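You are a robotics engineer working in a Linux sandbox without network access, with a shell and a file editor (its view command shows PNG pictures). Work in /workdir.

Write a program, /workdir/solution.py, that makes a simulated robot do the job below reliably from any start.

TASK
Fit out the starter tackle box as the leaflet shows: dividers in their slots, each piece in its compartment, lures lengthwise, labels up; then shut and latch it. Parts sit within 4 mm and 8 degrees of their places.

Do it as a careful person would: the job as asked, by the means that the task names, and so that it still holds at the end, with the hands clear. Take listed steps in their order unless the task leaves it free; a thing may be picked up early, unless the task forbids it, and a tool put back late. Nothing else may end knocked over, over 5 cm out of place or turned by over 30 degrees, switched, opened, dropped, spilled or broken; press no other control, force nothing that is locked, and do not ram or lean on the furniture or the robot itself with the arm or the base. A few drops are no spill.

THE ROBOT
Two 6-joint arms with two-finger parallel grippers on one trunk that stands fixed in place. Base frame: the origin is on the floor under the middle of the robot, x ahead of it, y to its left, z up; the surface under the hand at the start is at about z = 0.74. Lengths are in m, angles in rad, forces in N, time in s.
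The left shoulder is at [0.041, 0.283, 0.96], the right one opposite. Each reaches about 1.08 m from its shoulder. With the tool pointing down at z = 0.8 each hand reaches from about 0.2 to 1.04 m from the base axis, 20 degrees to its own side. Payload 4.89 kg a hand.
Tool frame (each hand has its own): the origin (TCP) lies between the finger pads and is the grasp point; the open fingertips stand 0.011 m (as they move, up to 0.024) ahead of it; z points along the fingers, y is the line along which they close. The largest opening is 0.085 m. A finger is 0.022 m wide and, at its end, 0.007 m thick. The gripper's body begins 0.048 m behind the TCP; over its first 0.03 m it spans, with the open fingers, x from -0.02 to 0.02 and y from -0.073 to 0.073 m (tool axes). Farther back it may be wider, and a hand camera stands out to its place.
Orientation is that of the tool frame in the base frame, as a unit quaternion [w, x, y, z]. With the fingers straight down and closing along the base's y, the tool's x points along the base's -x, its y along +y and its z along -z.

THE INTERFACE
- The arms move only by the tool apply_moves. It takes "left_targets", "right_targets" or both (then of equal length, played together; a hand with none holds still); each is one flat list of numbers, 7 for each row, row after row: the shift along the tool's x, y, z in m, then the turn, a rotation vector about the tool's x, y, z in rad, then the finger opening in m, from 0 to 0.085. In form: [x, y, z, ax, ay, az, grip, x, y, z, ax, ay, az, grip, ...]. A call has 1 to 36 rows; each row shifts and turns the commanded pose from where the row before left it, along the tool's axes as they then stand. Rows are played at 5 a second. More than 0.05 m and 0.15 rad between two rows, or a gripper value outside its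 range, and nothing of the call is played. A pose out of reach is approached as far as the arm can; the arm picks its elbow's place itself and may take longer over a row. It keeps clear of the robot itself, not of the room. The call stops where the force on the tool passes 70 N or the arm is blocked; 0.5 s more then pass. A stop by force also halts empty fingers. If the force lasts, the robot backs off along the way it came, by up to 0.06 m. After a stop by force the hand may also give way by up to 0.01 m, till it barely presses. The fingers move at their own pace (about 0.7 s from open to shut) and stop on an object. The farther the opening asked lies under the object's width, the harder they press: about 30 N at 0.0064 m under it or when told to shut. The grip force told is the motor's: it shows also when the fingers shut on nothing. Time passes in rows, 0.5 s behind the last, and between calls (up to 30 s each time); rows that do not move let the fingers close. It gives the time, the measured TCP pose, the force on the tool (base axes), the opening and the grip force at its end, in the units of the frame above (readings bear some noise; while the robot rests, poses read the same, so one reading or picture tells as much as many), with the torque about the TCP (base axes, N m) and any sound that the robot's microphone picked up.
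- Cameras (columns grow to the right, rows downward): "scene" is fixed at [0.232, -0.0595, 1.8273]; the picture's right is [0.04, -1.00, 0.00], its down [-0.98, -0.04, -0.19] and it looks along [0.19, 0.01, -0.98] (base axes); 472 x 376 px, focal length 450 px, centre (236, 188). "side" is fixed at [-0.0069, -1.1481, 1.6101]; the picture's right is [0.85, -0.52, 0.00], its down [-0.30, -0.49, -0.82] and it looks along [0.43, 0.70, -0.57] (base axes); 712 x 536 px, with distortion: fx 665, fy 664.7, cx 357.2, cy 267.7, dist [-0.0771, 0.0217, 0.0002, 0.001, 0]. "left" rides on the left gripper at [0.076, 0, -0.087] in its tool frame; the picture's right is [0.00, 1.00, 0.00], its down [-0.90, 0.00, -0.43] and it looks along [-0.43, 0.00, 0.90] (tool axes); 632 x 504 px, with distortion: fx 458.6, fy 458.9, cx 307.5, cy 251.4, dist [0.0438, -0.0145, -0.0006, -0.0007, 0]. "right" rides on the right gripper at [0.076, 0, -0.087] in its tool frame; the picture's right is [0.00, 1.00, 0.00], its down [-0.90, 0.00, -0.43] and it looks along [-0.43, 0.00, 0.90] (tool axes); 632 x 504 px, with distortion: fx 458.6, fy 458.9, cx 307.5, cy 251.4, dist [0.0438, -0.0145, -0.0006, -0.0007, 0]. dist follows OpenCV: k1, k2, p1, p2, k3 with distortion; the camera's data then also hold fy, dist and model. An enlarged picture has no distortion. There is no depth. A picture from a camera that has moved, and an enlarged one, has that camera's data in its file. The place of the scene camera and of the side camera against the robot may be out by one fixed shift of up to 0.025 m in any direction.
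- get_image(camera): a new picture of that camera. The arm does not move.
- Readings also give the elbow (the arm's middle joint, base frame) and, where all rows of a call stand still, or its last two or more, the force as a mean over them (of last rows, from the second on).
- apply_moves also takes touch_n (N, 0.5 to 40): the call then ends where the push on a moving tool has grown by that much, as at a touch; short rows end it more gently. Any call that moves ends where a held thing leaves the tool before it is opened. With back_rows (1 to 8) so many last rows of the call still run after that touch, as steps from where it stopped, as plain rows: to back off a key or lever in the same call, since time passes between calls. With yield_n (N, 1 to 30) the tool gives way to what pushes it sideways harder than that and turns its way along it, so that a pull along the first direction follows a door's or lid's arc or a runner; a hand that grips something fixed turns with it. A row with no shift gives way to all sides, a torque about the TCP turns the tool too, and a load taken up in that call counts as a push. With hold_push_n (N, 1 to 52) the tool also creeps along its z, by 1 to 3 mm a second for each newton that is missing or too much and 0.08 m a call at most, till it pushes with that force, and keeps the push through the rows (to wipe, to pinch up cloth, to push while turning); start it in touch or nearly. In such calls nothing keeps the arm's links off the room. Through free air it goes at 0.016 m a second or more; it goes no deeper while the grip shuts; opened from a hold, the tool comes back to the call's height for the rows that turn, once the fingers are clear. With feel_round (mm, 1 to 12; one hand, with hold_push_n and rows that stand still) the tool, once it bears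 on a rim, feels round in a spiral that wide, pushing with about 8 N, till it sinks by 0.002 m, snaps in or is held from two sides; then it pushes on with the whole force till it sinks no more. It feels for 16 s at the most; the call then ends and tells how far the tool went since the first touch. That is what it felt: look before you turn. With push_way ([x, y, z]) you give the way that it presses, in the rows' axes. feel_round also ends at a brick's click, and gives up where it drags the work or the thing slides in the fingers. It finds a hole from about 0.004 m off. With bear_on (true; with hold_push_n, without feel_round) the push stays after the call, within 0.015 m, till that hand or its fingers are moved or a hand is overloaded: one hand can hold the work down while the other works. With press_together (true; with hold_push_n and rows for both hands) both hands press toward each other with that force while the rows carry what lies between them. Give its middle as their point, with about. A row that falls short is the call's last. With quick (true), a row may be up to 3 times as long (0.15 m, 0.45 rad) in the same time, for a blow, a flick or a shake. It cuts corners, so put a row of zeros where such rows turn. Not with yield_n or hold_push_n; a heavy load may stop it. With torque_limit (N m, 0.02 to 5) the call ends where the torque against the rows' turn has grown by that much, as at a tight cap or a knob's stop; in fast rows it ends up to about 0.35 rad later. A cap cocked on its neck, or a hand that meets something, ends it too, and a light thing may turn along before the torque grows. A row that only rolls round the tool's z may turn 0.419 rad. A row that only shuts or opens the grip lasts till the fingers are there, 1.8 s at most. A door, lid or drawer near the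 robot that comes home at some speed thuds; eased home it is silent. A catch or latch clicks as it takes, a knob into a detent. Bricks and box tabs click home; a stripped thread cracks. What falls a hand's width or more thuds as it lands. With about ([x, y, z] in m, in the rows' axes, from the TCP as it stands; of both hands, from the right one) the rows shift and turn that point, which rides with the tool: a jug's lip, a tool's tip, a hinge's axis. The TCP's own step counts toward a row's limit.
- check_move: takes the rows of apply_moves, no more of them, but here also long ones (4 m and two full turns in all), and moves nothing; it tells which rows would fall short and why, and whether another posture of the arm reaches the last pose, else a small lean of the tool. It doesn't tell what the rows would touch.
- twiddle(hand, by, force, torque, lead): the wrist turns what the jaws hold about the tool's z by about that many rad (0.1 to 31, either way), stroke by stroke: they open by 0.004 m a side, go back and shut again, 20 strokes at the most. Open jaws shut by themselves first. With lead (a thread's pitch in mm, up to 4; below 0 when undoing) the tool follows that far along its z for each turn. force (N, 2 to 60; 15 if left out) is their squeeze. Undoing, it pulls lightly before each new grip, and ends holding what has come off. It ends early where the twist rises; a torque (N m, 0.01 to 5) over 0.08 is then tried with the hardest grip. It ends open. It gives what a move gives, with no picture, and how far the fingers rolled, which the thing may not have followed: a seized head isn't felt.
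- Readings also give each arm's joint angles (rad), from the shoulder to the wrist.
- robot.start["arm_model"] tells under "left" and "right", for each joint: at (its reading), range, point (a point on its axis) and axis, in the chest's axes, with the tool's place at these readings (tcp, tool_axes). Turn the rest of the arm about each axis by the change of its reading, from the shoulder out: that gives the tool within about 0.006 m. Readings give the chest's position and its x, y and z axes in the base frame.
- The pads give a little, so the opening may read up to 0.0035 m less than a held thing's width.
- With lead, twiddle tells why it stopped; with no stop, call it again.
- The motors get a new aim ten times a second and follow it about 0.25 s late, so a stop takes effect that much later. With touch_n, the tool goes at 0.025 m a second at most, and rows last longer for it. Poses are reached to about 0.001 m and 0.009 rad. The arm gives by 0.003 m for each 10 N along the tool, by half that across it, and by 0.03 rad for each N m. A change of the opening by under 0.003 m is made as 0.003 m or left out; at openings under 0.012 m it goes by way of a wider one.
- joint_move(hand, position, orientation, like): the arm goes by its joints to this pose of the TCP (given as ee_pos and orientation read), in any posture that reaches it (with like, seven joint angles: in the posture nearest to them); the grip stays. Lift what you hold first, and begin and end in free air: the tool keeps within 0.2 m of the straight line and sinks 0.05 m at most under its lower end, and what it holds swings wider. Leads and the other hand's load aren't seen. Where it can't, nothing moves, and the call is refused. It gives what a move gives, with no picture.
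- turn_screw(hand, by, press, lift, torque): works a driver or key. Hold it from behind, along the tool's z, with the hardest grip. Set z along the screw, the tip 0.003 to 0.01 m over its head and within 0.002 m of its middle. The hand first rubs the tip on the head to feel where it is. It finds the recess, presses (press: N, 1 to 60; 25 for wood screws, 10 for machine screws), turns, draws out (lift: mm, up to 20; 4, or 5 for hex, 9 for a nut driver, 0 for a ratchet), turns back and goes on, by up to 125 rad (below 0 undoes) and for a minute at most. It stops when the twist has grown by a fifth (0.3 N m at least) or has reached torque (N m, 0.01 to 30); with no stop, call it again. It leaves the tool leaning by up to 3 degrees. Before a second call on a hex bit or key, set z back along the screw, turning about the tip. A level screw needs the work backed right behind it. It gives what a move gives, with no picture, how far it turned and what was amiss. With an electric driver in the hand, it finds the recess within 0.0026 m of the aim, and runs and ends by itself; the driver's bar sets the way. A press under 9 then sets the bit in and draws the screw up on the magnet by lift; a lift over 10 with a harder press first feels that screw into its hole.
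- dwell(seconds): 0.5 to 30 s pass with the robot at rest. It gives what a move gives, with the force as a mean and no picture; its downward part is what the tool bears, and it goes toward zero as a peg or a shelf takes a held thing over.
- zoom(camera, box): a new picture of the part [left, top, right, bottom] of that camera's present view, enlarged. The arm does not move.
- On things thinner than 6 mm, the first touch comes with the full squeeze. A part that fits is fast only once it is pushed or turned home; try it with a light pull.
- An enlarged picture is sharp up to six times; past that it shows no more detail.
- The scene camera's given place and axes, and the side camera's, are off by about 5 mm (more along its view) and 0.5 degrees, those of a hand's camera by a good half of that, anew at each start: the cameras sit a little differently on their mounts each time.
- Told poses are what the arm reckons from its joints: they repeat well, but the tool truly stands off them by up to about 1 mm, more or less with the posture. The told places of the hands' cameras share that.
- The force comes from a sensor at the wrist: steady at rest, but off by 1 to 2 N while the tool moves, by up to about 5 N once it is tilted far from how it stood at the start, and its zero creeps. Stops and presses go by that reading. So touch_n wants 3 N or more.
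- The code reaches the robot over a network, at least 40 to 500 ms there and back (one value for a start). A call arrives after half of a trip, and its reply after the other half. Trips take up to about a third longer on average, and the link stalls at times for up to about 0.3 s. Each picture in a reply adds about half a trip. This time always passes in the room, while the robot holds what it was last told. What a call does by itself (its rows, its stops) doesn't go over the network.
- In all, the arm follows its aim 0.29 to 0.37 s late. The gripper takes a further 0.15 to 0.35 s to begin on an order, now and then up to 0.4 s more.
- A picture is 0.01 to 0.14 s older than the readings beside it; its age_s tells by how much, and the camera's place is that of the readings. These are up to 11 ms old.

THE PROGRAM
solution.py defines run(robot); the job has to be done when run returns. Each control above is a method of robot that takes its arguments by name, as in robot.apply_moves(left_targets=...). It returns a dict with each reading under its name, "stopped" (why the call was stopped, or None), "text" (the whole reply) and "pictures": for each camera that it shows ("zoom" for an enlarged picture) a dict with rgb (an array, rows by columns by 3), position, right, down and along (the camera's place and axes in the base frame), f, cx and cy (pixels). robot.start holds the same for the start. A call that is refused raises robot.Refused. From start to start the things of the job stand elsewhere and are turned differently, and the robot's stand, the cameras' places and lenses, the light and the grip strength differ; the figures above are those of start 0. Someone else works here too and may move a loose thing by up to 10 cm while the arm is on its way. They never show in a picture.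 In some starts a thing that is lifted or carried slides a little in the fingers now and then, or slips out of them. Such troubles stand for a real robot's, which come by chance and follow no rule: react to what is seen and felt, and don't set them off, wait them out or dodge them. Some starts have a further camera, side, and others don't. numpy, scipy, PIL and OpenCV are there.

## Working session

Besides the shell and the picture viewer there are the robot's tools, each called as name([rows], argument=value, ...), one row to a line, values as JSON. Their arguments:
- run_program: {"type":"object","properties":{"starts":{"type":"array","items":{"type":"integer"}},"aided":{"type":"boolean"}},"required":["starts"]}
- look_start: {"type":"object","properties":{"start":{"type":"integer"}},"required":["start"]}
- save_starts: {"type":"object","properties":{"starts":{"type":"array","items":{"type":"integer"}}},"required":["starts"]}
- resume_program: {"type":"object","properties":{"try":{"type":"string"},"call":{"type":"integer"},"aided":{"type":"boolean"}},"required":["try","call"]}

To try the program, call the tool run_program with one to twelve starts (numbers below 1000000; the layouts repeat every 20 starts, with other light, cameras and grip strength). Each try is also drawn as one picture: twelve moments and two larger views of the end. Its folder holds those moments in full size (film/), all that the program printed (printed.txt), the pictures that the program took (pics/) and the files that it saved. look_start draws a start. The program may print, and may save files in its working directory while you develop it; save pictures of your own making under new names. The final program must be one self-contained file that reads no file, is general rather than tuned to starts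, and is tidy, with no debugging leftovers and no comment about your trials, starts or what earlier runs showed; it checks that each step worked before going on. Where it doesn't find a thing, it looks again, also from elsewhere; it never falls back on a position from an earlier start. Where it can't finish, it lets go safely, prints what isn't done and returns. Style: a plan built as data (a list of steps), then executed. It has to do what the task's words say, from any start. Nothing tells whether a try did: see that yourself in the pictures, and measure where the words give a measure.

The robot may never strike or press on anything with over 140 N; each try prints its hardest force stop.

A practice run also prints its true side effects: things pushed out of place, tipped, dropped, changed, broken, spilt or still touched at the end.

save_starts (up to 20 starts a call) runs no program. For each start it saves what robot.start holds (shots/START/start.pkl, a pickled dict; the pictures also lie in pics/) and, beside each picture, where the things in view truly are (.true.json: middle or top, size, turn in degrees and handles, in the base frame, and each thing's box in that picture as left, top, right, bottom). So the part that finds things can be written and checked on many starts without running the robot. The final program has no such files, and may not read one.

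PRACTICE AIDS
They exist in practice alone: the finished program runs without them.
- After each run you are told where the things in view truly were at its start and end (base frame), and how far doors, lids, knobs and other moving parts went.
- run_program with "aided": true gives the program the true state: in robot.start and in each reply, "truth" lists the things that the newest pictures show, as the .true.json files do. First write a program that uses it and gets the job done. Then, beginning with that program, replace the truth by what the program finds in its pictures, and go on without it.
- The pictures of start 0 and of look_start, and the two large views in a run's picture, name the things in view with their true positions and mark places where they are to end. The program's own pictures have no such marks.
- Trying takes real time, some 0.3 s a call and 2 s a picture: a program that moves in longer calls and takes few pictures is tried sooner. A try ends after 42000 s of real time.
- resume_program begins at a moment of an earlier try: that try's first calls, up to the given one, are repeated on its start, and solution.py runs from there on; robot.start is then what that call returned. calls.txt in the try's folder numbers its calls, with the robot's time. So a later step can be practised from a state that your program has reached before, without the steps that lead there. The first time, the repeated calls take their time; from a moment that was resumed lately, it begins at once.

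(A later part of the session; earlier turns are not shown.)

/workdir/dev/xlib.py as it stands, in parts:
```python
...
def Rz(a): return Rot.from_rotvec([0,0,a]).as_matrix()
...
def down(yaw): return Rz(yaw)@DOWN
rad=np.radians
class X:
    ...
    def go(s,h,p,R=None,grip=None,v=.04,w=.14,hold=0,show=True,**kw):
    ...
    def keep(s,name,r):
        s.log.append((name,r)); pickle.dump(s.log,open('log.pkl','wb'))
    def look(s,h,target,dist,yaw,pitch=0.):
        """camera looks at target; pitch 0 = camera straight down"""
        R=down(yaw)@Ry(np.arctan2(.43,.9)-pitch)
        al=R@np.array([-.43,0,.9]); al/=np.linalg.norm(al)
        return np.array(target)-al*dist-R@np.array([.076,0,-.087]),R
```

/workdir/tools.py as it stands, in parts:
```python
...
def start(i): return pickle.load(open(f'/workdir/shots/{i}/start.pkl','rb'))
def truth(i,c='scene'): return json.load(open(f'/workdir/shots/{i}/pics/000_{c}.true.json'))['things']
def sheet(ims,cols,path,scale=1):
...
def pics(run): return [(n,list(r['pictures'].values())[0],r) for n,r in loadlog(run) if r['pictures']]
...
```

run_program(starts=[0], aided=true)

```text
start 0: the program ran to its end; ended at 92 s after 55 calls; force stops 0; side effects: none; picture: runs/005_start0/film.png
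truly, at the start (base frame, m): starter tackle box middle [0.495, -0.094, 0.76], turned -110.0 degrees; divider middle [0.53, 0.255, 0.762], turned -90.0 degrees; divider middle [0.53, 0.221, 0.762], turned -90.0 degrees; divider middle [0.53, 0.187, 0.762], turned -90.0 degrees; divider middle [0.53, 0.153, 0.762], turned -90.0 degrees; divider middle [0.53, 0.119, 0.762], turned -90.0 degrees; divider middle [0.53, 0.085, 0.762], turned -90.0 degrees; leader spool middle [0.417, 0.203, 0.749], turned 67.0 degrees; popper middle [0.588, -0.505, 0.749], turned 14.0 degrees; split shot tin middle [0.385, 0.097, 0.75], turned -139.0 degrees; bead jar middle [0.615, 0.186, 0.754], turned -73.0 degrees; bobber middle [0.614, -0.281, 0.756], turned -121.0 degrees; crankbait middle [0.452, -0.296, 0.748], turned 112.0 degrees; crankbait middle [0.313, -0.195, 0.748], turned -27.0 degrees; cannonball sinker middle [0.465, -0.431, 0.753], turned -106.0 degrees; hook tin middle [0.305, 0.007, 0.75], turned -106.0 degrees
truly, at the end (base frame, m): starter tackle box middle [0.488, -0.092, 0.76], turned -110.0 degrees; divider middle [0.564, -0.062, 0.761], turned -110.0 degrees; divider middle [0.53, 0.221, 0.762], turned -90.0 degrees; divider middle [0.53, 0.187, 0.762], turned -90.0 degrees; divider middle [0.53, 0.153, 0.762], turned -90.0 degrees; divider middle [0.53, 0.119, 0.762], turned -90.0 degrees; divider middle [0.53, 0.085, 0.762], turned -90.0 degrees; leader spool middle [0.417, 0.203, 0.749], turned 67.0 degrees; popper middle [0.588, -0.505, 0.749], turned 14.0 degrees; split shot tin middle [0.385, 0.097, 0.75], turned -139.0 degrees; bead jar middle [0.615, 0.186, 0.754], turned -73.0 degrees; bobber middle [0.614, -0.281, 0.756], turned -121.0 degrees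; crankbait middle [0.452, -0.296, 0.748], turned 112.0 degrees; crankbait middle [0.313, -0.195, 0.748], turned -27.0 degrees; cannonball sinker middle [0.465, -0.431, 0.753], turned -106.0 degrees; hook tin middle [0.305, 0.007, 0.75], turned -106.0 degrees
 -0.1] M [-0.05, -0.01, 0.0] gap 0.0504 0.2 None [] 3.1
right t 61.8 p [ 0.62   -0.1393  0.9581] err [0.1 0.2 0.4] [1.6 1.1 0.9] F [0.1, -0.6, -0.7] M [0.07, -0.03, -0.01] gap 0.0504 0.0 None [] 2.5
right t 63.4 p [ 0.6051 -0.1347  0.9631] err [-0.2 -0.5  0.5] [4.4 0.7 0.9] F [0.5, 0.1, 0.0] M [-0.01, 0.04, -0.02] gap 0.0504 0.3 None [] 2.2
right t 65.0 p [ 0.5904 -0.1287  0.9662] err [0. 0. 0.] [4.4 0.7 0.9] F [0.1, -0.3, 0.4] M [0.05, -0.01, 0.0] gap 0.0504 0.3 None [] 2.4
right t 67.3 p [ 0.5905 -0.1287  0.9661] err [ 0.1  0.  -0.1] [4.4 0.7 0.9] F [0.3, -0.1, 0.0] M [0.01, 0.02, 0.0] gap 0.0804 0.4 None [] 3.3
right t 69.7 p [ 0.5904 -0.1287  0.9661] err [ 0.   0.  -0.1] [4.4 0.7 0.9] F [0.3, -0.7, -0.1] M [0.09, 0.02, 0.0] gap 0.0504 0.2 None [] 3.0
right t 71.3 p [ 0.575  -0.1231  0.9691] err [-0.2  0.1  0.8] [4.4 0.7 0.9] F [0.2, -0.8, 0.0] M [0.12, 0.02, -0.01] gap 0.0504 0.0 None [] 2.0
right t 72.9 p [ 0.5598 -0.1178  0.9692] err [-0.  -0.2  0.2] [4.4 0.7 0.9] F [0.4, -0.3, -0.1] M [0.05, 0.05, -0.01] gap 0.0504 0.0 None [] 1.8
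right t 75.5 p [ 0.5599 -0.1179  0.9692] err [ 0.1 -0.3  0.2] [4.4 0.7 0.9] F [0.1, -0.1, -0.1] M [0.02, 0.01, -0.01] gap 0.0804 0.0 None [] 1.8
right t 78.0 p [ 0.5599 -0.1179  0.9692] err [ 0.1 -0.3  0.2] [4.4 0.7 0.9] F [0.4, -0.1, -0.4] M [0.02, 0.05, -0.01] gap 0.0504 0.1 None [] 1.6
right t 79.6 p [ 0.5447 -0.1127  0.9691] err [ 0.2 -0.7  0.8] [4.4 0.7 0.9] F [0.1, -0.2, -0.3] M [0.04, 0.01, -0.01] gap 0.0504 0.1 None [] 1.9
right t 81.2 p [ 0.5291 -0.1065  0.9662] err [-0.2 -0.   0. ] [4.4 0.7 0.9] F [-0.2, -0.2, 0.2] M [0.09, 0.03, 0.0] gap 0.0504 0.7 None [] 1.9
right t 82.7 p [ 0.5143 -0.1013  0.9634] err [-0.1 -0.3  0.8] [4.4 0.7 0.9] F [-0.1, -0.1, 0.0] M [0.08, 0.03, -0.01] gap 0.0504 0.3 None [] 2.2
right t 85.3 p [ 0.5143 -0.1013  0.9634] err [-0.1 -0.3  0.8] [3.3 2.3 0.9] F [-0.1, -0.4, 0.1] M [0.06, -0.03, -0.01] gap 0.0804 0.0 None [] 2.4
right t 87.5 p [ 0.5143 -0.1013  0.9634] err [-0.1 -0.3  0.8] [4.4 0.7 0.9] F [0.1, -0.4, -0.3] M [0.06, 0.0, -0.01] gap 0.0504 0.0 None [] 1.4
right t 89.1 p [ 0.4997 -0.0962  0.9582] err [-0.  -0.5  0.5] [4.4 0.7 0.9] F [0.0, -0.4, 0.1] M [0.07, -0.01, -0.01] gap 0.0504 0.1 None [] 1.1
right t 90.7 p [ 0.4858 -0.0913  0.9518] err [ 0.2 -0.7  0.3] [4.4 0.7 0.9] F [0.1, -0.3, -0.3] M [0.05, 0.02, 0.0] gap 0.0504 0.0 None [] 1.1
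right t 92.1 p [ 0.4856 -0.0907  1.0517] err [ 0.  -0.1  0.2] [4.4 0.7 0.9] F [-0.1, -0.2, -1.1] M [0.04, 0.0, -0.03] gap 0.0504 0.0 None [] 1.2
```

```bash
cd /workdir; head -32 runs/005_start0/printed.txt | cut -c1-900 | sed 's/None \[\]//' ; python3 -c "
from tools import *
P=pics('005')
sheet([p[1]['rgb'] for p in P],5,'v/a.png',.6)
"
```

```text
right t 2.2 p [ 0.4993 -0.45    1.0505] err [-0.7  0.   0.5] [ 4. -2.  0.] F [0.2, 0.2, 0.0] M [-0.02, 0.04, -0.01] gap 0.0852 0.1  1.4
left t 4.4 p [0.53   0.2553 0.8599] err [ 0.   0.3 -0.1] [ 0. -4.  0.] F [-0.1, 0.2, -0.1] M [-0.02, 0.0, 0.01] gap 0.02 0.0  1.3
left t 8.2 p [0.53   0.2554 0.7891] err [0.  0.4 0.1] [ 0. -2.  0.] F [-0.2, 0.1, 0.4] M [0.0, -0.02, 0.01] gap 0.02 0.2  2.3
left t 10.2 p [0.53   0.2554 0.7891] err [0.  0.4 0.1] [ 0. -2.  0.] F [0.1, 0.1, 0.3] M [0.0, 0.01, 0.0] gap 0.0024 24.6  2.1
left t 11.8 p [0.5299 0.2552 0.8001] err [-0.1  0.2  0.1] [ 0. -2.  0.] F [0.0, 0.0, -0.5] M [0.03, 0.01, 0.0] gap 0.0024 24.3  2.0
left t 12.9 p [0.5299 0.2551 0.8706] err [-0.1  0.1  0.6] [ 0. -2.  0.] F [-0.2, -0.4, -0.2] M [0.05, -0.03, -0.01] gap 0.0024 24.0  1.5
left t 15.9 p [ 0.5701 -0.0641  0.8699] err [ 0.2 -0.3 -0.1] [0.  0.  5.3] F [-0.2, 0.4, -0.6] M [-0.06, -0.04, -0.01] gap 0.0024 24.0  3.6
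left t 17.4 p [ 0.57   -0.0635  0.8304] err [0.1 0.3 0.4] [0.  0.  5.3] F [-0.1, -0.4, -0.1] M [0.06, 0.01, 0.0] gap 0.0024 24.2  2.3
left t 19.2 p [ 0.57   -0.0635  0.8229] err [ 0.1  0.3 -0.1] [0.  0.  5.3] F [0.0, -0.1, -0.4] M [0.03, 0.01, 0.0] gap 0.0024 24.2  2.1
left t 20.8 p [ 0.5702 -0.0635  0.8178] err [ 0.3  0.3 -0.2] [ 2.  -0.3  5.3] F [0.0, 0.8, 0.1] M [0.03, -0.08, 0.01] gap 0.0024 23.4  2.4
left t 22.4 p [ 0.57   -0.0633  0.8098] err [ 0.1  0.5 -0.2] [0.  0.  5.3] F [0.2, 0.0, -0.1] M [0.04, 0.02, 0.01] gap 0.0024 24.7  2.8
left t 24.2 p [ 0.5704 -0.0636  0.8005] err [0.5 0.2 0.5] [0.  0.  5.3] F [0.0, -0.2, 0.0] M [0.04, -0.01, 0.02] gap 0.0024 24.0  3.3
left t 25.8 p [ 0.5703 -0.0634  0.7928] err [ 0.4  0.4 -0.2] [0.  0.  5.3] F [-0.1, 0.0, 0.2] M [0.01, -0.01, 0.01] gap 0.0024 24.0  2.6
left t 27.2 p [ 0.5703 -0.0635  0.7898] err [ 0.4  0.3 -0.2] [0.  0.  5.3] F [-0.2, 0.0, 0.2] M [0.02, -0.05, 0.0] gap 0.0024 24.6  2.2
left t 28.5 p [ 0.5701 -0.0637  0.7882] err [0.2 0.1 0.2] [0.  0.  5.3] F [0.0, 0.5, 0.4] M [-0.06, -0.06, 0.01] gap 0.0024 24.5  2.2
left t 29.9 p [ 0.5702 -0.0637  0.7881] err [0.3 0.1 2.1] [-0.3 -2.   5.3] F [-0.7, 0.8, 4.4] M [-0.03, -0.09, 0.01] gap 0.0024 23.8  2.6
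left t 31.4 p [ 0.5707 -0.0636  0.788 ] err [0.8 0.2 4. ] [-0.7 -3.9  5.3] F [-1.5, 1.8, 9.3] M [0.01, 0.08, -0.02] gap 0.0024 24.1  2.8
left t 34.0 p [ 0.5707 -0.0636  0.7881] err [0.8 0.2 4.1] [0.  0.  5.3] F [0.0, 0.2, 0.1] M [-0.03, -0.01, 0.01] gap 0.02 0.0  2.9
left t 35.5 p [ 0.5705 -0.0636  0.8701] err [0.6 0.2 0.1] [-0.3 -2.   5.3] F [-0.2, -0.3, -0.4] M [0.06, -0.02, -0.02] gap 0.02 0.0  1.2
[{'name': 'starter tackle box', 'centre': [0.494, -0.095, 0.76], 'size': [0.225, 0.186, 0.04], 'yaw': -110.0, 'tilt': 0, 'foot_top_z': [0.74, 0.78]}, {'name': 'divider', 'centre': [0.57, -0.064, 0.761], 'size': [0.002, 0.057, 0.035], 'yaw': -110.0, 'tilt': 0, 'foot_top_z': [0.744, 0.779]}, {'name': 'divider', 'centre': [0.53, 0.221, 0.762], 'size': [0.002, 0.057, 0.035], 'yaw': -90.0, 'tilt': 0, 'foot_top_z': [0.745, 0.78]}, {'name': 'divider', 'centre': [0.53, 0.187, 0.762], 'size': [0.002, 0.057, 0.035], 'yaw': -90.0, 'tilt': 0, 'foot_top_z': [0.745, 0.78]}, {'name': 'divider', 'centre': [0.53, 0.153, 0.762], 'size': [0.002, 0.057, 0.035], 'yaw': -90.0, 'tilt': 0, 'foot_top_z': [0.745, 0.78]}, {'name': 'divider', 'centre': [0.53, 0.119, 0.762], 'size': [0.002, 0.057, 0.035], 'yaw': -90.0, 'tilt': 0, 'foot_top_z': [0.745, 0.78]}, {'name': 'divider', 'centre': [0.53, 0.085, 0.762], 'size
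left t 39.1 p [0.4994 0.4002 1.0496] err [-0.6  0.2 -0.4] [-6.  2.  4.] F [0.2, -0.6, 0.0] M [0.09, 0.01, 0.0] gap 0.02 0.1  2.4
right t 42.7 p [ 0.6909 -0.1651  1.0399] err [-0.   0.2 -0.1] [ 0.5  2.8 -1.9] F [-0.2, -0.5, 0.0] M [0.07, -0.05, -0.01] gap 0.0504 0.0  2.6
right t 48.6 p [ 0.6912 -0.1652  0.9121] err [0.3 0.1 0.2] [1.6 1.1 0.9] F [0.0, -0.4, 0.2] M [0.06, -0.01, 0.0] gap 0.05 0.1  4.1
right t 50.3 p [ 0.6724 -0.1591  0.9254] err [-0.4 -0.4  0.1] [1.6 1.1 0.9] F [1.4, -0.5, 0.1] M [0.06, 0.05, 0.0] gap 0.0504 0.7  2.3
right t 51.9 p [ 0.6608 -0.1543  0.9351] err [ 0.2 -0.  -0.1] [4.4 0.7 0.9] F [0.5, -0.9, -0.2] M [0.08, 0.0, -0.02] gap 0.0504 0.1  2.2
right t 53.5 p [ 0.6478 -0.1495  0.944 ] err [0.1 0.1 0.1] [4.4 0.7 0.9] F [0.1, -0.5, -0.2] M [0.08, -0.04, -0.01] gap 0.0504 0.2  2.3
right t 55.1 p [ 0.6338 -0.1452  0.9516] err [-0.3 -0.6  0.1] [1.6 1.1 0.9] F [0.6, -0.5, 0.0] M [0.05, 0.05, -0.01] gap 0.0504 0.3  2.3
right t 57.8 p [ 0.6339 -0.1452  0.9515] err [-0.2 -0.6  0. ] [4.4 0.7 0.9] F [0.4, 0.0, -0.2] M [0.01, 0.02, -0.02] gap 0.0804 0.5  3.8
right t 60.2 p [ 0.6339 -0.1452  0.9515] err [-0.2 -0.6  0. ] [4.4 0.7 0.9] F [0.3, 0.4, -0.1] M [-0.05, -0.01, 0.0] gap 0.0504 0.2  3.1
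right t 61.8 p [ 0.62   -0.1393  0.9581] err [0.1 0.2 0.4] [1.6 1.1 0.9] F [0.1, -0.6, -0.7] M [0.07, -0.03, -0.01] gap 0.0504 0.0  2.5
right t 63.4 p [ 0.6051 -0.1347  0.9631] err [-0.2 -0.5  0.5] [4.4 0.7 0.9] F [0.5, 0.1, 0.0] M [-0.01, 0.04, -0.02] gap 0.0504 0.3  2.2
right t 65.0 p [ 0.5904 -0.1287  0.9662] err [0. 0. 0.] [4.4 0.7 0.9] F [0.1, -0.3, 0.4] M [0.05, -0.01, 0.0] gap 0.0504 0.3  2.4
```

View /workdir/v/a.png

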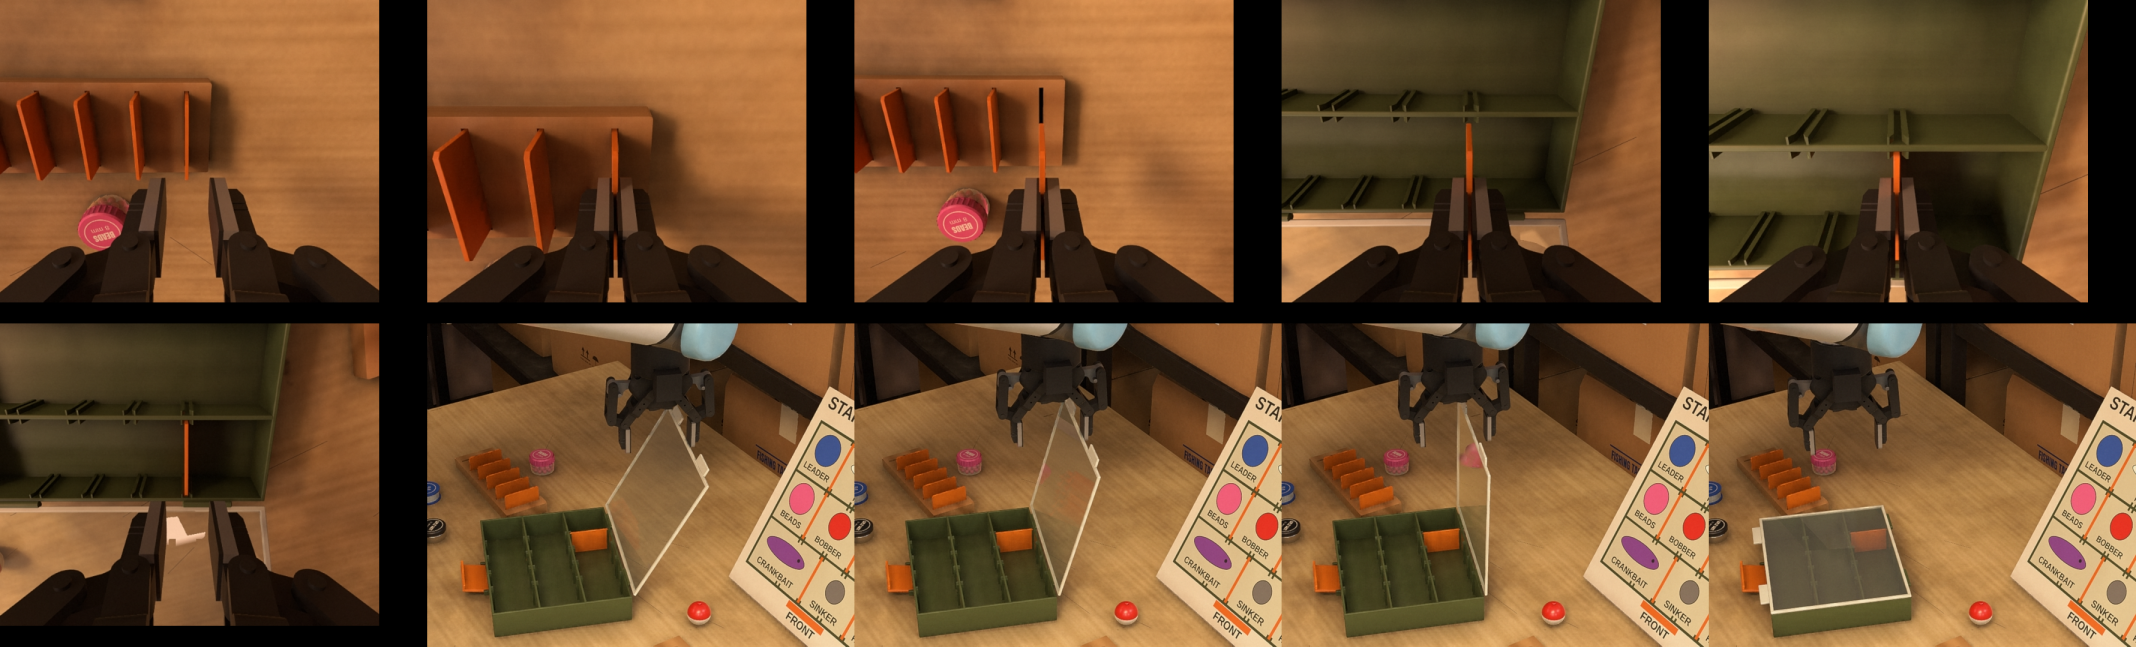

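```bash
cd /workdir; cat > dev/e1.py <<'E'
def run(robot):
    x=X(robot)
    T={t['name']:t for t in robot.start['truth']}
    b=T['starter tackle box']; c=np.array(b['centre']); a=rad(b['yaw'])
    B=lambda u,v,z: np.array([c[0],c[1],.74])+Rz(a)@np.array([u,v,z])
    def shot(n,cam): 
        r=robot.get_image(camera=cam); x.keep(n,r); return r
    def side(n):
        r=robot.zoom(camera='side',box=[240,130,480,340]); x.keep(n,r)
        print(n,[(t['centre'],t['yaw']) for t in r['truth'] if 'box' in t['name']])
    L=.187
    def edge(deg): return .094-L*np.cos(rad(deg)), .042+L*np.sin(rad(deg))
    R=down(a)
    side('start')
    for goal in (115,105,98):
        v,z=edge(136)
        x.go('right',B(0,v-.03,.30),R,grip=.08)
        x.go('right',B(0,v-.03,z+.0))
        for deg in list(range(126,goal,-10))+[goal]:
            v,z=edge(deg)
            r=x.go('right',B(0,v-.04,z+.0),v=.01)
        side('held%d'%goal)
        x.go('right',B(0,v-.03,z+.0),v=.002)
        x.go('right',B(0,v-.03,.3),hold=8)
        side('free%d'%goal)
    x.go('right',[.5,-.45,1.05])
    # finger length and tin
    for g in (0,.045):
        x.go('left',[.45,.35,.79],down(0),grip=g,hold=3)
        x.go('left',[.45,.35,.75],v=.002,touch_n=4)
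    x.go('left',[.45,.35,.85],grip=.065)
    for name,u,v in (('split shot tin',.081,.06),('leader spool',-.081,.06)):
        t=T[name]; p=np.array(t['centre']); R=down(a)
        x.go('left',[p[0],p[1],.88],R,grip=.065)
        x.go('left',[p[0],p[1],.766])
        x.go('left',[p[0],p[1],.766],grip=.036,hold=4)
        shot('tin','left')
        x.go('left',[p[0],p[1],.86])
        x.go('left',B(u,v,.12))
        x.go('left',B(u,v,.07))
        x.go('left',B(u,v,.03),v=.002,touch_n=4)
        shot('tin in','left')
        x.go('left',x.cmd['left'][0],grip=x.last['left_finger_gap']+.004,hold=4)
        x.go('left',B(u,v,.14),v=.01)
        r=shot('tin out','left'); print([(t['name'],t['centre'],t['tilt']) for t in r['truth'] if t['name'] in(name,'starter tackle box')],B(u,v,0))
E
cat dev/xlib.py dev/e1.py > solution.py
```

```text
(no output)
```

run_program(starts=[0], aided=true)

```text
start 0: the program ran to its end; ended at 97 s after 60 calls; force stops 0; side effects: none; picture: runs/006_start0/film.png
truly, at the start (base frame, m): starter tackle box middle [0.495, -0.094, 0.76], turned -110.0 degrees; divider middle [0.53, 0.255, 0.762], turned -90.0 degrees; divider middle [0.53, 0.221, 0.762], turned -90.0 degrees; divider middle [0.53, 0.187, 0.762], turned -90.0 degrees; divider middle [0.53, 0.153, 0.762], turned -90.0 degrees; divider middle [0.53, 0.119, 0.762], turned -90.0 degrees; divider middle [0.53, 0.085, 0.762], turned -90.0 degrees; leader spool middle [0.417, 0.203, 0.749], turned 67.0 degrees; popper middle [0.588, -0.505, 0.749], turned 14.0 degrees; split shot tin middle [0.385, 0.097, 0.75], turned -139.0 degrees; bead jar middle [0.615, 0.186, 0.754], turned -73.0 degrees; bobber middle [0.614, -0.281, 0.756], turned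 -121.0 degrees; crankbait middle [0.452, -0.296, 0.748], turned 112.0 degrees; crankbait middle [0.313, -0.195, 0.748], turned -27.0 degrees; cannonball sinker middle [0.465, -0.431, 0.753], turned -106.0 degrees; hook tin middle [0.305, 0.007, 0.75], turned -106.0 degrees
truly, at the end (base frame, m): starter tackle box middle [0.488, -0.092, 0.76], turned -110.0 degrees; divider middle [0.53, 0.255, 0.762], turned -90.0 degrees; divider middle [0.53, 0.221, 0.762], turned -90.0 degrees; divider middle [0.53, 0.187, 0.762], turned -90.0 degrees; divider middle [0.53, 0.153, 0.762], turned -90.0 degrees; divider middle [0.53, 0.119, 0.762], turned -90.0 degrees; divider middle [0.53, 0.085, 0.762], turned -90.0 degrees; leader spool middle [0.575, -0.036, 0.766], turned 66.0 degrees; popper middle [0.588, -0.505, 0.749], turned 14.0 degrees; split shot tin middle [0.527, -0.186, 0.766], turned -145.0 degrees; bead jar middle [0.615, 0.186, 0.754], turned -73.0 degrees; bobber middle [0.614, -0.281, 0.756], turned -121.0 degrees; crankbait middle [0.452, -0.296, 0.748], turned 112.0 degrees; crankbait middle [0.313, -0.195, 0.748], turned -27.0 degrees; cannonball sinker middle [0.465, -0.431, 0.753], turned -106.0 degrees; hook tin middle [0.305, 0.007, 0.75], turned -106.0 degrees
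1.6 1.1 0.9] F [0.2, 0.1, -0.6] M [-0.04, 0.05, 0.0] gap 0.0416 17.2 None [] 2.4
left t 72.2 p [ 0.5231 -0.1914  0.8087] err [-0.6 -0.8 -1.3] [1.6 1.1 0.9] F [0.1, -0.4, -0.3] M [0.06, 0.03, 0.01] gap 0.0416 17.5 None [] 1.2
left t 73.8 p [ 0.5234 -0.1914  0.8052] err [-0.3 -0.8 35.2] [1.6 1.1 0.9] F [0.4, -0.3, 0.6] M [0.01, 0.02, 0.02] gap 0.0416 17.4 stopped in row 5 (left hand): the force on the tool changed by as much as was asked; the commanded pose now lies on the row's line, as far along as the tool got [] 2.3
left t 76.3 p [ 0.5234 -0.1913  0.8052] err [0.  0.1 0. ] [0. 0. 0.] F [0.1, 0.3, 0.0] M [-0.04, 0.01, 0.01] gap 0.0456 0.1 None [] 2.3
left t 78.7 p [ 0.5237 -0.1906  0.8794] err [ 0.   0.  -0.6] [0. 0. 0.] F [0.2, -0.1, -0.7] M [0.03, 0.05, -0.01] gap 0.0456 0.2 None [] 1.5
[('starter tackle box', [0.487, -0.093, 0.76], 0), ('split shot tin', [0.526, -0.186, 0.766], 46)] [ 0.52367793 -0.19063631  0.74      ]
left t 81.9 p [0.4173 0.2027 0.8793] err [ 0.3 -0.3 -0.7] [-1.1  1.6  0.9] F [-0.1, -0.2, -0.1] M [0.04, -0.02, 0.0] gap 0.0656 0.1 None [] 1.9
left t 83.2 p [0.4176 0.2029 0.7655] err [ 0.6 -0.1 -0.5] [2.1 3.9 0.9] F [0.4, 0.0, -0.2] M [0.0, 0.03, 0.01] gap 0.0656 0.1 None [] 0.9
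left t 85.6 p [0.4177 0.2025 0.7655] err [ 0.7 -0.5 -0.5] [2.1 3.9 0.9] F [0.3, -0.1, 0.1] M [0.03, 0.03, 0.02] gap 0.044 29.0 None [] 2.1
left t 87.2 p [0.4178 0.2028 0.8593] err [ 0.8 -0.2 -0.7] [2.1 3.9 0.9] F [0.4, -0.2, -0.7] M [0.04, 0.05, -0.01] gap 0.044 29.0 None [] 1.6
left t 89.8 p [ 0.5802 -0.0387  0.8593] err [ 1.1 -0.3 -0.7] [0.5 2.8 0.9] F [0.0, 0.0, -0.4] M [0.0, -0.01, 0.02] gap 0.044 29.5 None [] 2.9
left t 90.9 p [ 0.5806 -0.0387  0.8094] err [ 1.5 -0.3 -0.6] [1.6 1.1 0.9] F [0.0, -0.4, -0.3] M [0.06, 0.0, 0.01] gap 0.044 29.3 None [] 1.2
left t 92.3 p [ 0.5806 -0.0384  0.8069] err [ 1.5  0.  36.9] [3.3 2.3 0.9] F [-0.6, -0.1, 0.4] M [0.06, 0.01, 0.01] gap 0.044 29.5 stopped in row 4 (left hand): the force on the tool changed by as much as was asked; the commanded pose now lies on the row's line, as far along as the tool got [] 2.1
left t 94.8 p [ 0.5806 -0.0384  0.8071] err [0.  0.  0.2] [-1.6 -1.1  0. ] F [-0.2, 0.0, 0.4] M [0.03, 0.0, 0.02] gap 0.0484 0.0 None [] 3.2
left t 97.2 p [ 0.5787 -0.0379  0.8799] err [-0.4  0.5 -0.1] [0. 0. 0.] F [0.2, 0.2, -0.8] M [-0.03, 0.02, -0.03] gap 0.0484 0.1 None [] 1.8
[('starter tackle box', [0.488, -0.092, 0.76], 0), ('leader spool', [0.575, -0.036, 0.766], 90)] [ 0.57908519 -0.03840611  0.74      ]
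```

```bash
cd /workdir; head -52 runs/006_start0/printed.txt | sed 's/None \[\].*//; s/err.*F/F/; s/M \[.*\] gap/gap/' | cut -c1-110 ; python3 -c "
from tools import *
P=pics('006')
sheet([p[1]['rgb'][:504,:632] for p in P],5,'v/a.png',.55)
"
```

```text
start [([0.495, -0.094, 0.76], -110.0)]
right t 3.8 p [ 0.6808 -0.1614  1.0407] F [0.0, -0.6, 0.3] gap 0.0804 0.1 
right t 5.4 p [ 0.6814 -0.1614  0.9121] F [0.2, 0.0, -0.1] gap 0.0804 0.1 
right t 7.1 p [ 0.6491 -0.1497  0.9337] F [0.9, 0.0, 0.6] gap 0.0804 0.4 
right t 8.7 p [ 0.6226 -0.1407  0.9506] F [0.4, -0.3, -0.2] gap 0.0804 1.0 
right t 9.8 p [ 0.6203 -0.1393  0.9516] F [0.9, -0.3, -0.4] gap 0.0804 0.2 
held115 [([0.492, -0.093, 0.76], -110.0)]
right t 12.0 p [ 0.6296 -0.1428  0.9517] F [-0.3, 0.1, 0.0] gap 0.0804 0.1 
right t 14.9 p [ 0.6298 -0.1427  1.0404] F [0.1, 0.1, -0.3] gap 0.0804 0.0 
free115 [([0.492, -0.093, 0.76], -110.0)]
right t 16.3 p [ 0.6814 -0.1615  1.0408] F [-0.4, -0.1, -0.2] gap 0.0804 0.0 
right t 17.9 p [ 0.6816 -0.1614  0.9126] F [0.3, 0.5, -0.1] gap 0.0804 0.1 
right t 19.7 p [ 0.6496 -0.1503  0.9338] F [1.3, -0.1, 0.3] gap 0.0804 0.5 
right t 21.3 p [ 0.6231 -0.1405  0.9509] F [0.2, -0.2, 0.2] gap 0.0804 0.3 
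right t 22.9 p [ 0.5942 -0.1299  0.9624] F [0.3, -0.3, 0.1] gap 0.0804 0.3 
right t 23.9 p [ 0.591  -0.1287  0.9635] F [0.3, -0.6, -0.4] gap 0.0804 0.4 
held105 [([0.487, -0.092, 0.76], -110.0)]
right t 25.9 p [ 0.601  -0.1324  0.9634] F [0.3, 0.5, 0.1] gap 0.0804 0.6 
right t 28.7 p [ 0.6008 -0.1323  1.041 ] F [0.0, 0.2, -0.6] gap 0.0804 0.0 
free105 [([0.487, -0.092, 0.76], -110.0)]
right t 30.2 p [ 0.681  -0.1615  1.0409] F [-0.3, -0.1, 0.0] gap 0.0804 0.1 
right t 31.8 p [ 0.6817 -0.1614  0.9131] F [0.6, 0.4, -0.1] gap 0.0804 0.1 
right t 33.6 p [ 0.6489 -0.1501  0.9343] F [0.6, 0.1, -0.3] gap 0.0804 0.1 
right t 35.2 p [ 0.623  -0.1403  0.9509] F [0.1, 0.1, 0.0] gap 0.0804 0.0 
right t 36.8 p [ 0.5944 -0.1302  0.9622] F [0.3, -0.1, 0.1] gap 0.0804 0.0 
right t 38.2 p [ 0.5703 -0.1214  0.968 ] F [0.5, -0.6, -0.2] gap 0.0804 0.0 
held98 [([0.485, -0.091, 0.76], -110.0)]
right t 40.3 p [ 0.5802 -0.1247  0.9681] F [-0.2, 0.1, -0.2] gap 0.0804 0.2 
right t 43.1 p [ 0.5799 -0.1246  1.0406] F [-0.1, -0.3, -0.3] gap 0.0804 0.1 
free98 [([0.485, -0.091, 0.76], -110.0)]
right t 46.1 p [ 0.4994 -0.4501  1.0507] F [0.1, 0.2, -0.3] gap 0.0804 0.1 
left t 48.9 p [0.4497 0.3496 0.7902] F [-0.2, -0.1, 0.1] gap 0.0 16.5 
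left t 52.8 p [0.4501 0.35   0.7637] F [0.2, 0.1, 0.2] gap 0.0 16.1 stopped in row 16 (left hand): the force o
left t 54.3 p [0.4493 0.3498 0.7896] F [0.0, 0.2, -0.7] gap 0.0452 0.1 
left t 58.4 p [0.4501 0.35   0.7616] F [0.4, -0.5, 0.7] gap 0.0452 0.0 stopped in row 17 (left hand): the forc
left t 59.8 p [0.4493 0.3498 0.85  ] F [0.5, 0.1, -0.4] gap 0.0656 0.0 
left t 63.4 p [0.3848 0.0964 0.8792] F [0.2, 0.0, -0.5] gap 0.0652 0.1 
left t 64.8 p [0.3849 0.0971 0.7657] F [0.2, 0.0, -0.1] gap 0.0652 0.0 
left t 67.0 p [0.3847 0.0971 0.7655] F [0.1, 0.2, 0.5] gap 0.0416 17.1 
left t 68.6 p [0.3847 0.0969 0.8595] F [-0.1, -0.1, -1.1] gap 0.0416 17.4 
left t 71.0 p [ 0.5237 -0.1912  0.8587] F [0.2, 0.1, -0.6] gap 0.0416 17.2 
left t 72.2 p [ 0.5231 -0.1914  0.8087] F [0.1, -0.4, -0.3] gap 0.0416 17.5 
left t 73.8 p [ 0.5234 -0.1914  0.8052] F [0.4, -0.3, 0.6] gap 0.0416 17.4 stopped in row 5 (left hand): the f
left t 76.3 p [ 0.5234 -0.1913  0.8052] F [0.1, 0.3, 0.0] gap 0.0456 0.1 
left t 78.7 p [ 0.5237 -0.1906  0.8794] F [0.2, -0.1, -0.7] gap 0.0456 0.2 
[('starter tackle box', [0.487, -0.093, 0.76], 0), ('split shot tin', [0.526, -0.186, 0.766], 46)] [ 0.5236779
left t 81.9 p [0.4173 0.2027 0.8793] F [-0.1, -0.2, -0.1] gap 0.0656 0.1 
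left t 83.2 p [0.4176 0.2029 0.7655] F [0.4, 0.0, -0.2] gap 0.0656 0.1 
left t 85.6 p [0.4177 0.2025 0.7655] F [0.3, -0.1, 0.1] gap 0.044 29.0 
left t 87.2 p [0.4178 0.2028 0.8593] F [0.4, -0.2, -0.7] gap 0.044 29.0 
left t 89.8 p [ 0.5802 -0.0387  0.8593] F [0.0, 0.0, -0.4] gap 0.044 29.5 
left t 90.9 p [ 0.5806 -0.0387  0.8094] F [0.0, -0.4, -0.3] gap 0.044 29.3 
```

View /workdir/v/a.png

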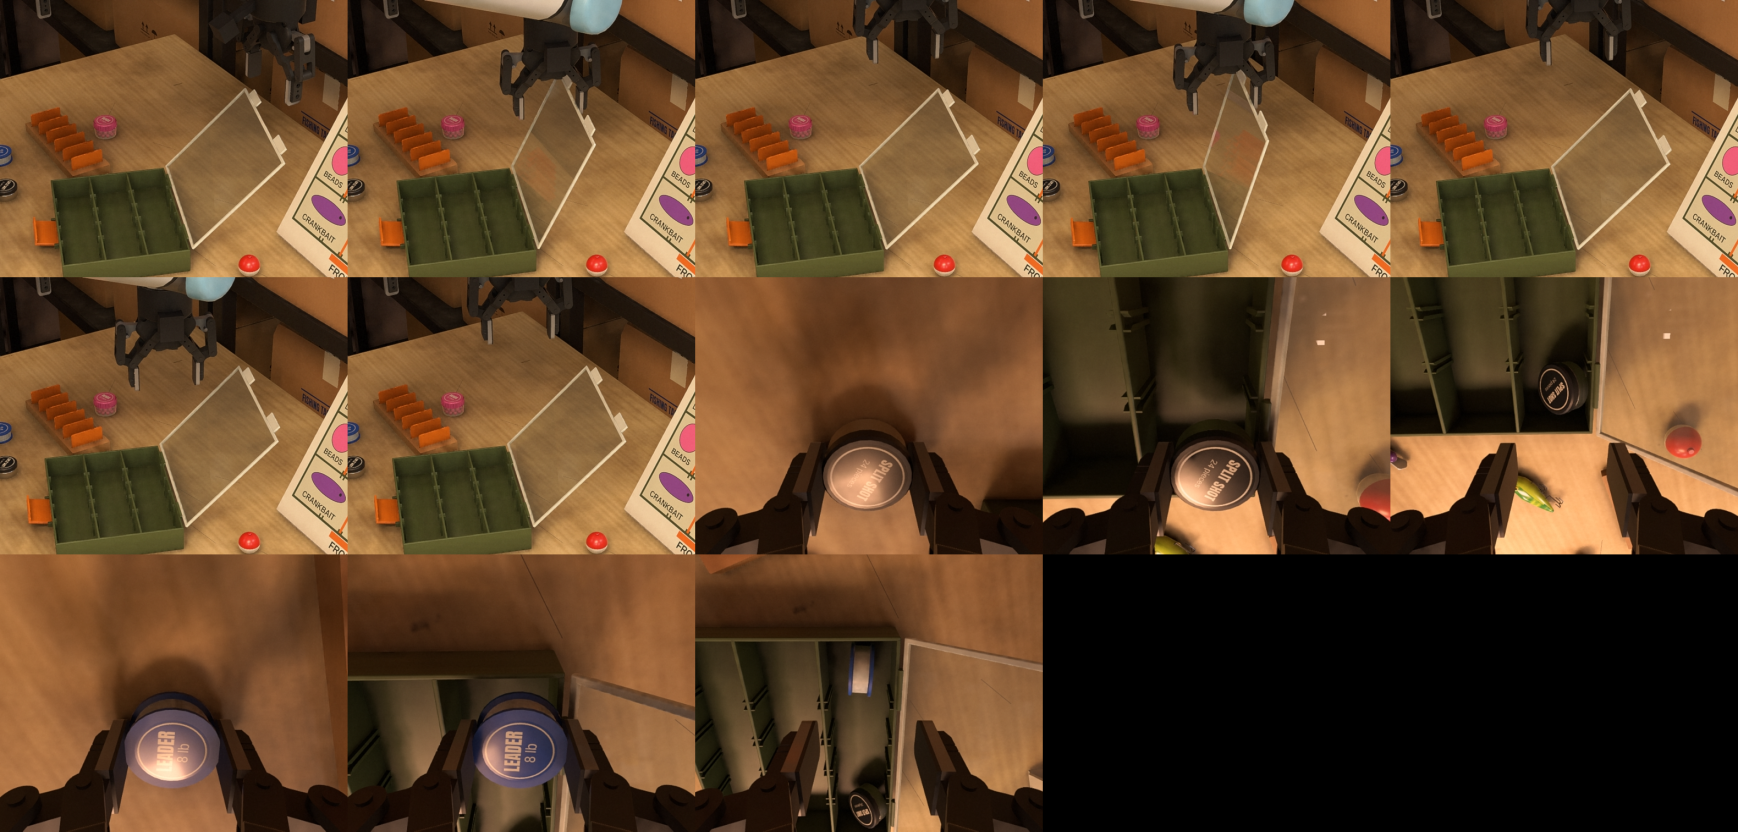

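```bash
cd /workdir; cat >> tools.py <<'E'
def proj(p,P):
    d=np.asarray(P,float)-p['position']; z=d@p['along']; x=d@p['right']/z; y=d@p['down']/z
    if p.get('dist') is not None:
        k1,k2,p1,p2,k3=p['dist']; r=np.minimum(x*x+y*y,1.5); g=1+k1*r+k2*r*r
        x,y=x*g+2*p1*x*y+p2*(r+2*x*x),y*g+p1*(r+2*y*y)+2*p2*x*y
    return np.stack([p['cx']+p['f']*x,p['cy']+p.get('fy',p['f'])*y],-1)
def ortho(p,z,x0=1.3,x1=.1,y0=.8,y1=-.9,res=.004):
    X,Y=np.meshgrid(np.arange(x0,x1,-res),np.arange(y0,y1,-res),indexing='ij')
    uv=proj(p,np.dstack([X,Y,X*0+z])).astype(np.float32)
    return cv2.remap(p['rgb'],uv[...,0],uv[...,1],cv2.INTER_LINEAR)
E
python3 -c "
from tools import *
ims=[]
for i in range(20):
    s=start(i); p=dict(s['pictures']['scene']); im=p['rgb'].copy()
    b=[t for t in truth(i) if 'box' in t['name']][0]; R=Rz(np.radians(b['yaw'])); c=np.array(b['centre'][:2]+[.74])
    for u in(-.111,.111):
        for v,z in((.228,.171),(.095,.042),(-.091,.04)):
            q=proj(p,c+R@[u,v,z]); cv2.circle(im,(int(q[0]),int(q[1])),2,(0,255,255),-1)
    p['rgb']=im
    o=ortho(p,.74)
    for x in(.3,1.0): o[int((1.3-x)/.004),::4]=255
    for y in(.5,0,-.5): o[::4,int((.8-y)/.004)]=255
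    ims.append(o)
sheet(ims,5,'v/a.png')
"
```

```text
(no output)
```

View /workdir/v/a.png

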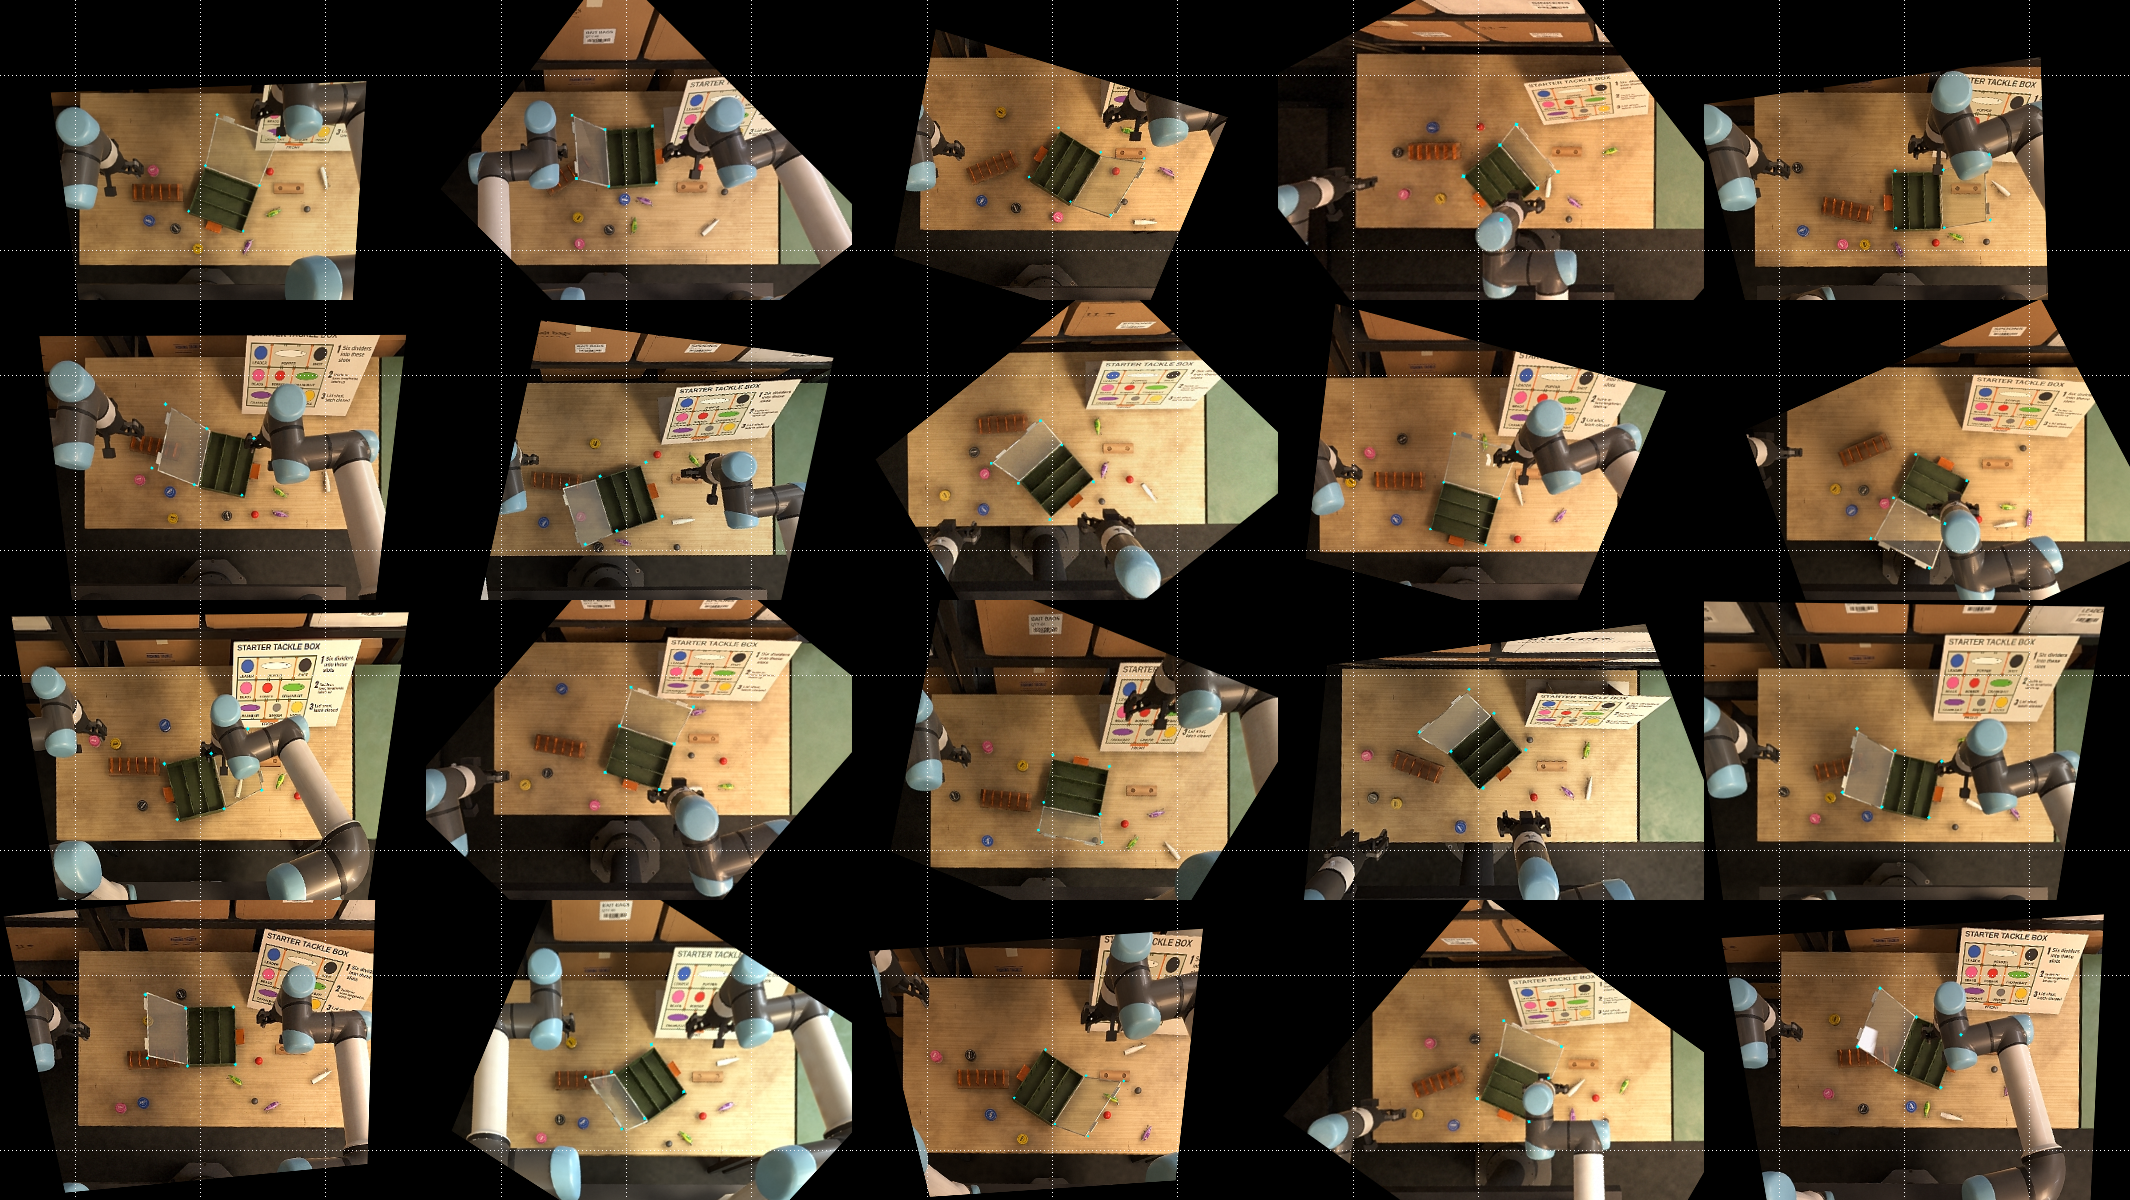

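```bash
cd /workdir; cat > dev/e1.py <<'E'
def run(robot):
    x=X(robot)
    def shot(n,cam): 
        r=robot.get_image(camera=cam); x.keep(n,r); return r
    x.go('left',[.5,.45,1.1])
    for k,(t,d,yaw,pitch) in enumerate([([.82,-.4,.85],.6,0,40),([.82,-.4,.85],.6,-.7,35),([.82,-.4,.85],.5,0,10)]):
        p,R=x.look('right',t,d,yaw,rad(pitch)); x.go('right',p,R,hold=3); shot('leaf%d'%k,'right')
    x.go('right',[.5,-.15,1.1],down(0))
    p,R=x.look('left',[.5,-.15,1.17],.42,-np.pi/2,rad(80))
    x.go('left',p,R,hold=3); shot('g0','left')
    x.go('right',[.5,-.15,1.1],down(np.pi/2),hold=3); 
    for g in (.085,.045,.02,.003):
        x.go('right',[.5,-.15,1.1],grip=g,hold=5); shot('g','left')
        if g==.045: x.keep('gz',robot.zoom(camera='left',box=[207,100,407,260]))
    x.go('right',[.5,-.45,1.1],down(0),grip=.085)
    x.go('left',[.5,.3,1.1],down(0))
    c=np.array([.495,-.094,.74]); a=rad(-110)
    B=lambda u,v,z: c+Rz(a)@np.array([u,v,z])
    p,R=x.look('left',B(0,-.11,.025),.33,a+rad(10),rad(65))
    x.go('left',p+[0,0,.1],R); x.go('left',p,R,hold=3); shot('l','left'); x.keep('lz',robot.zoom(camera='left',box=[255,209,360,293]))
E
cat dev/xlib.py dev/e1.py > solution.py
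```

```text
(no output)
```

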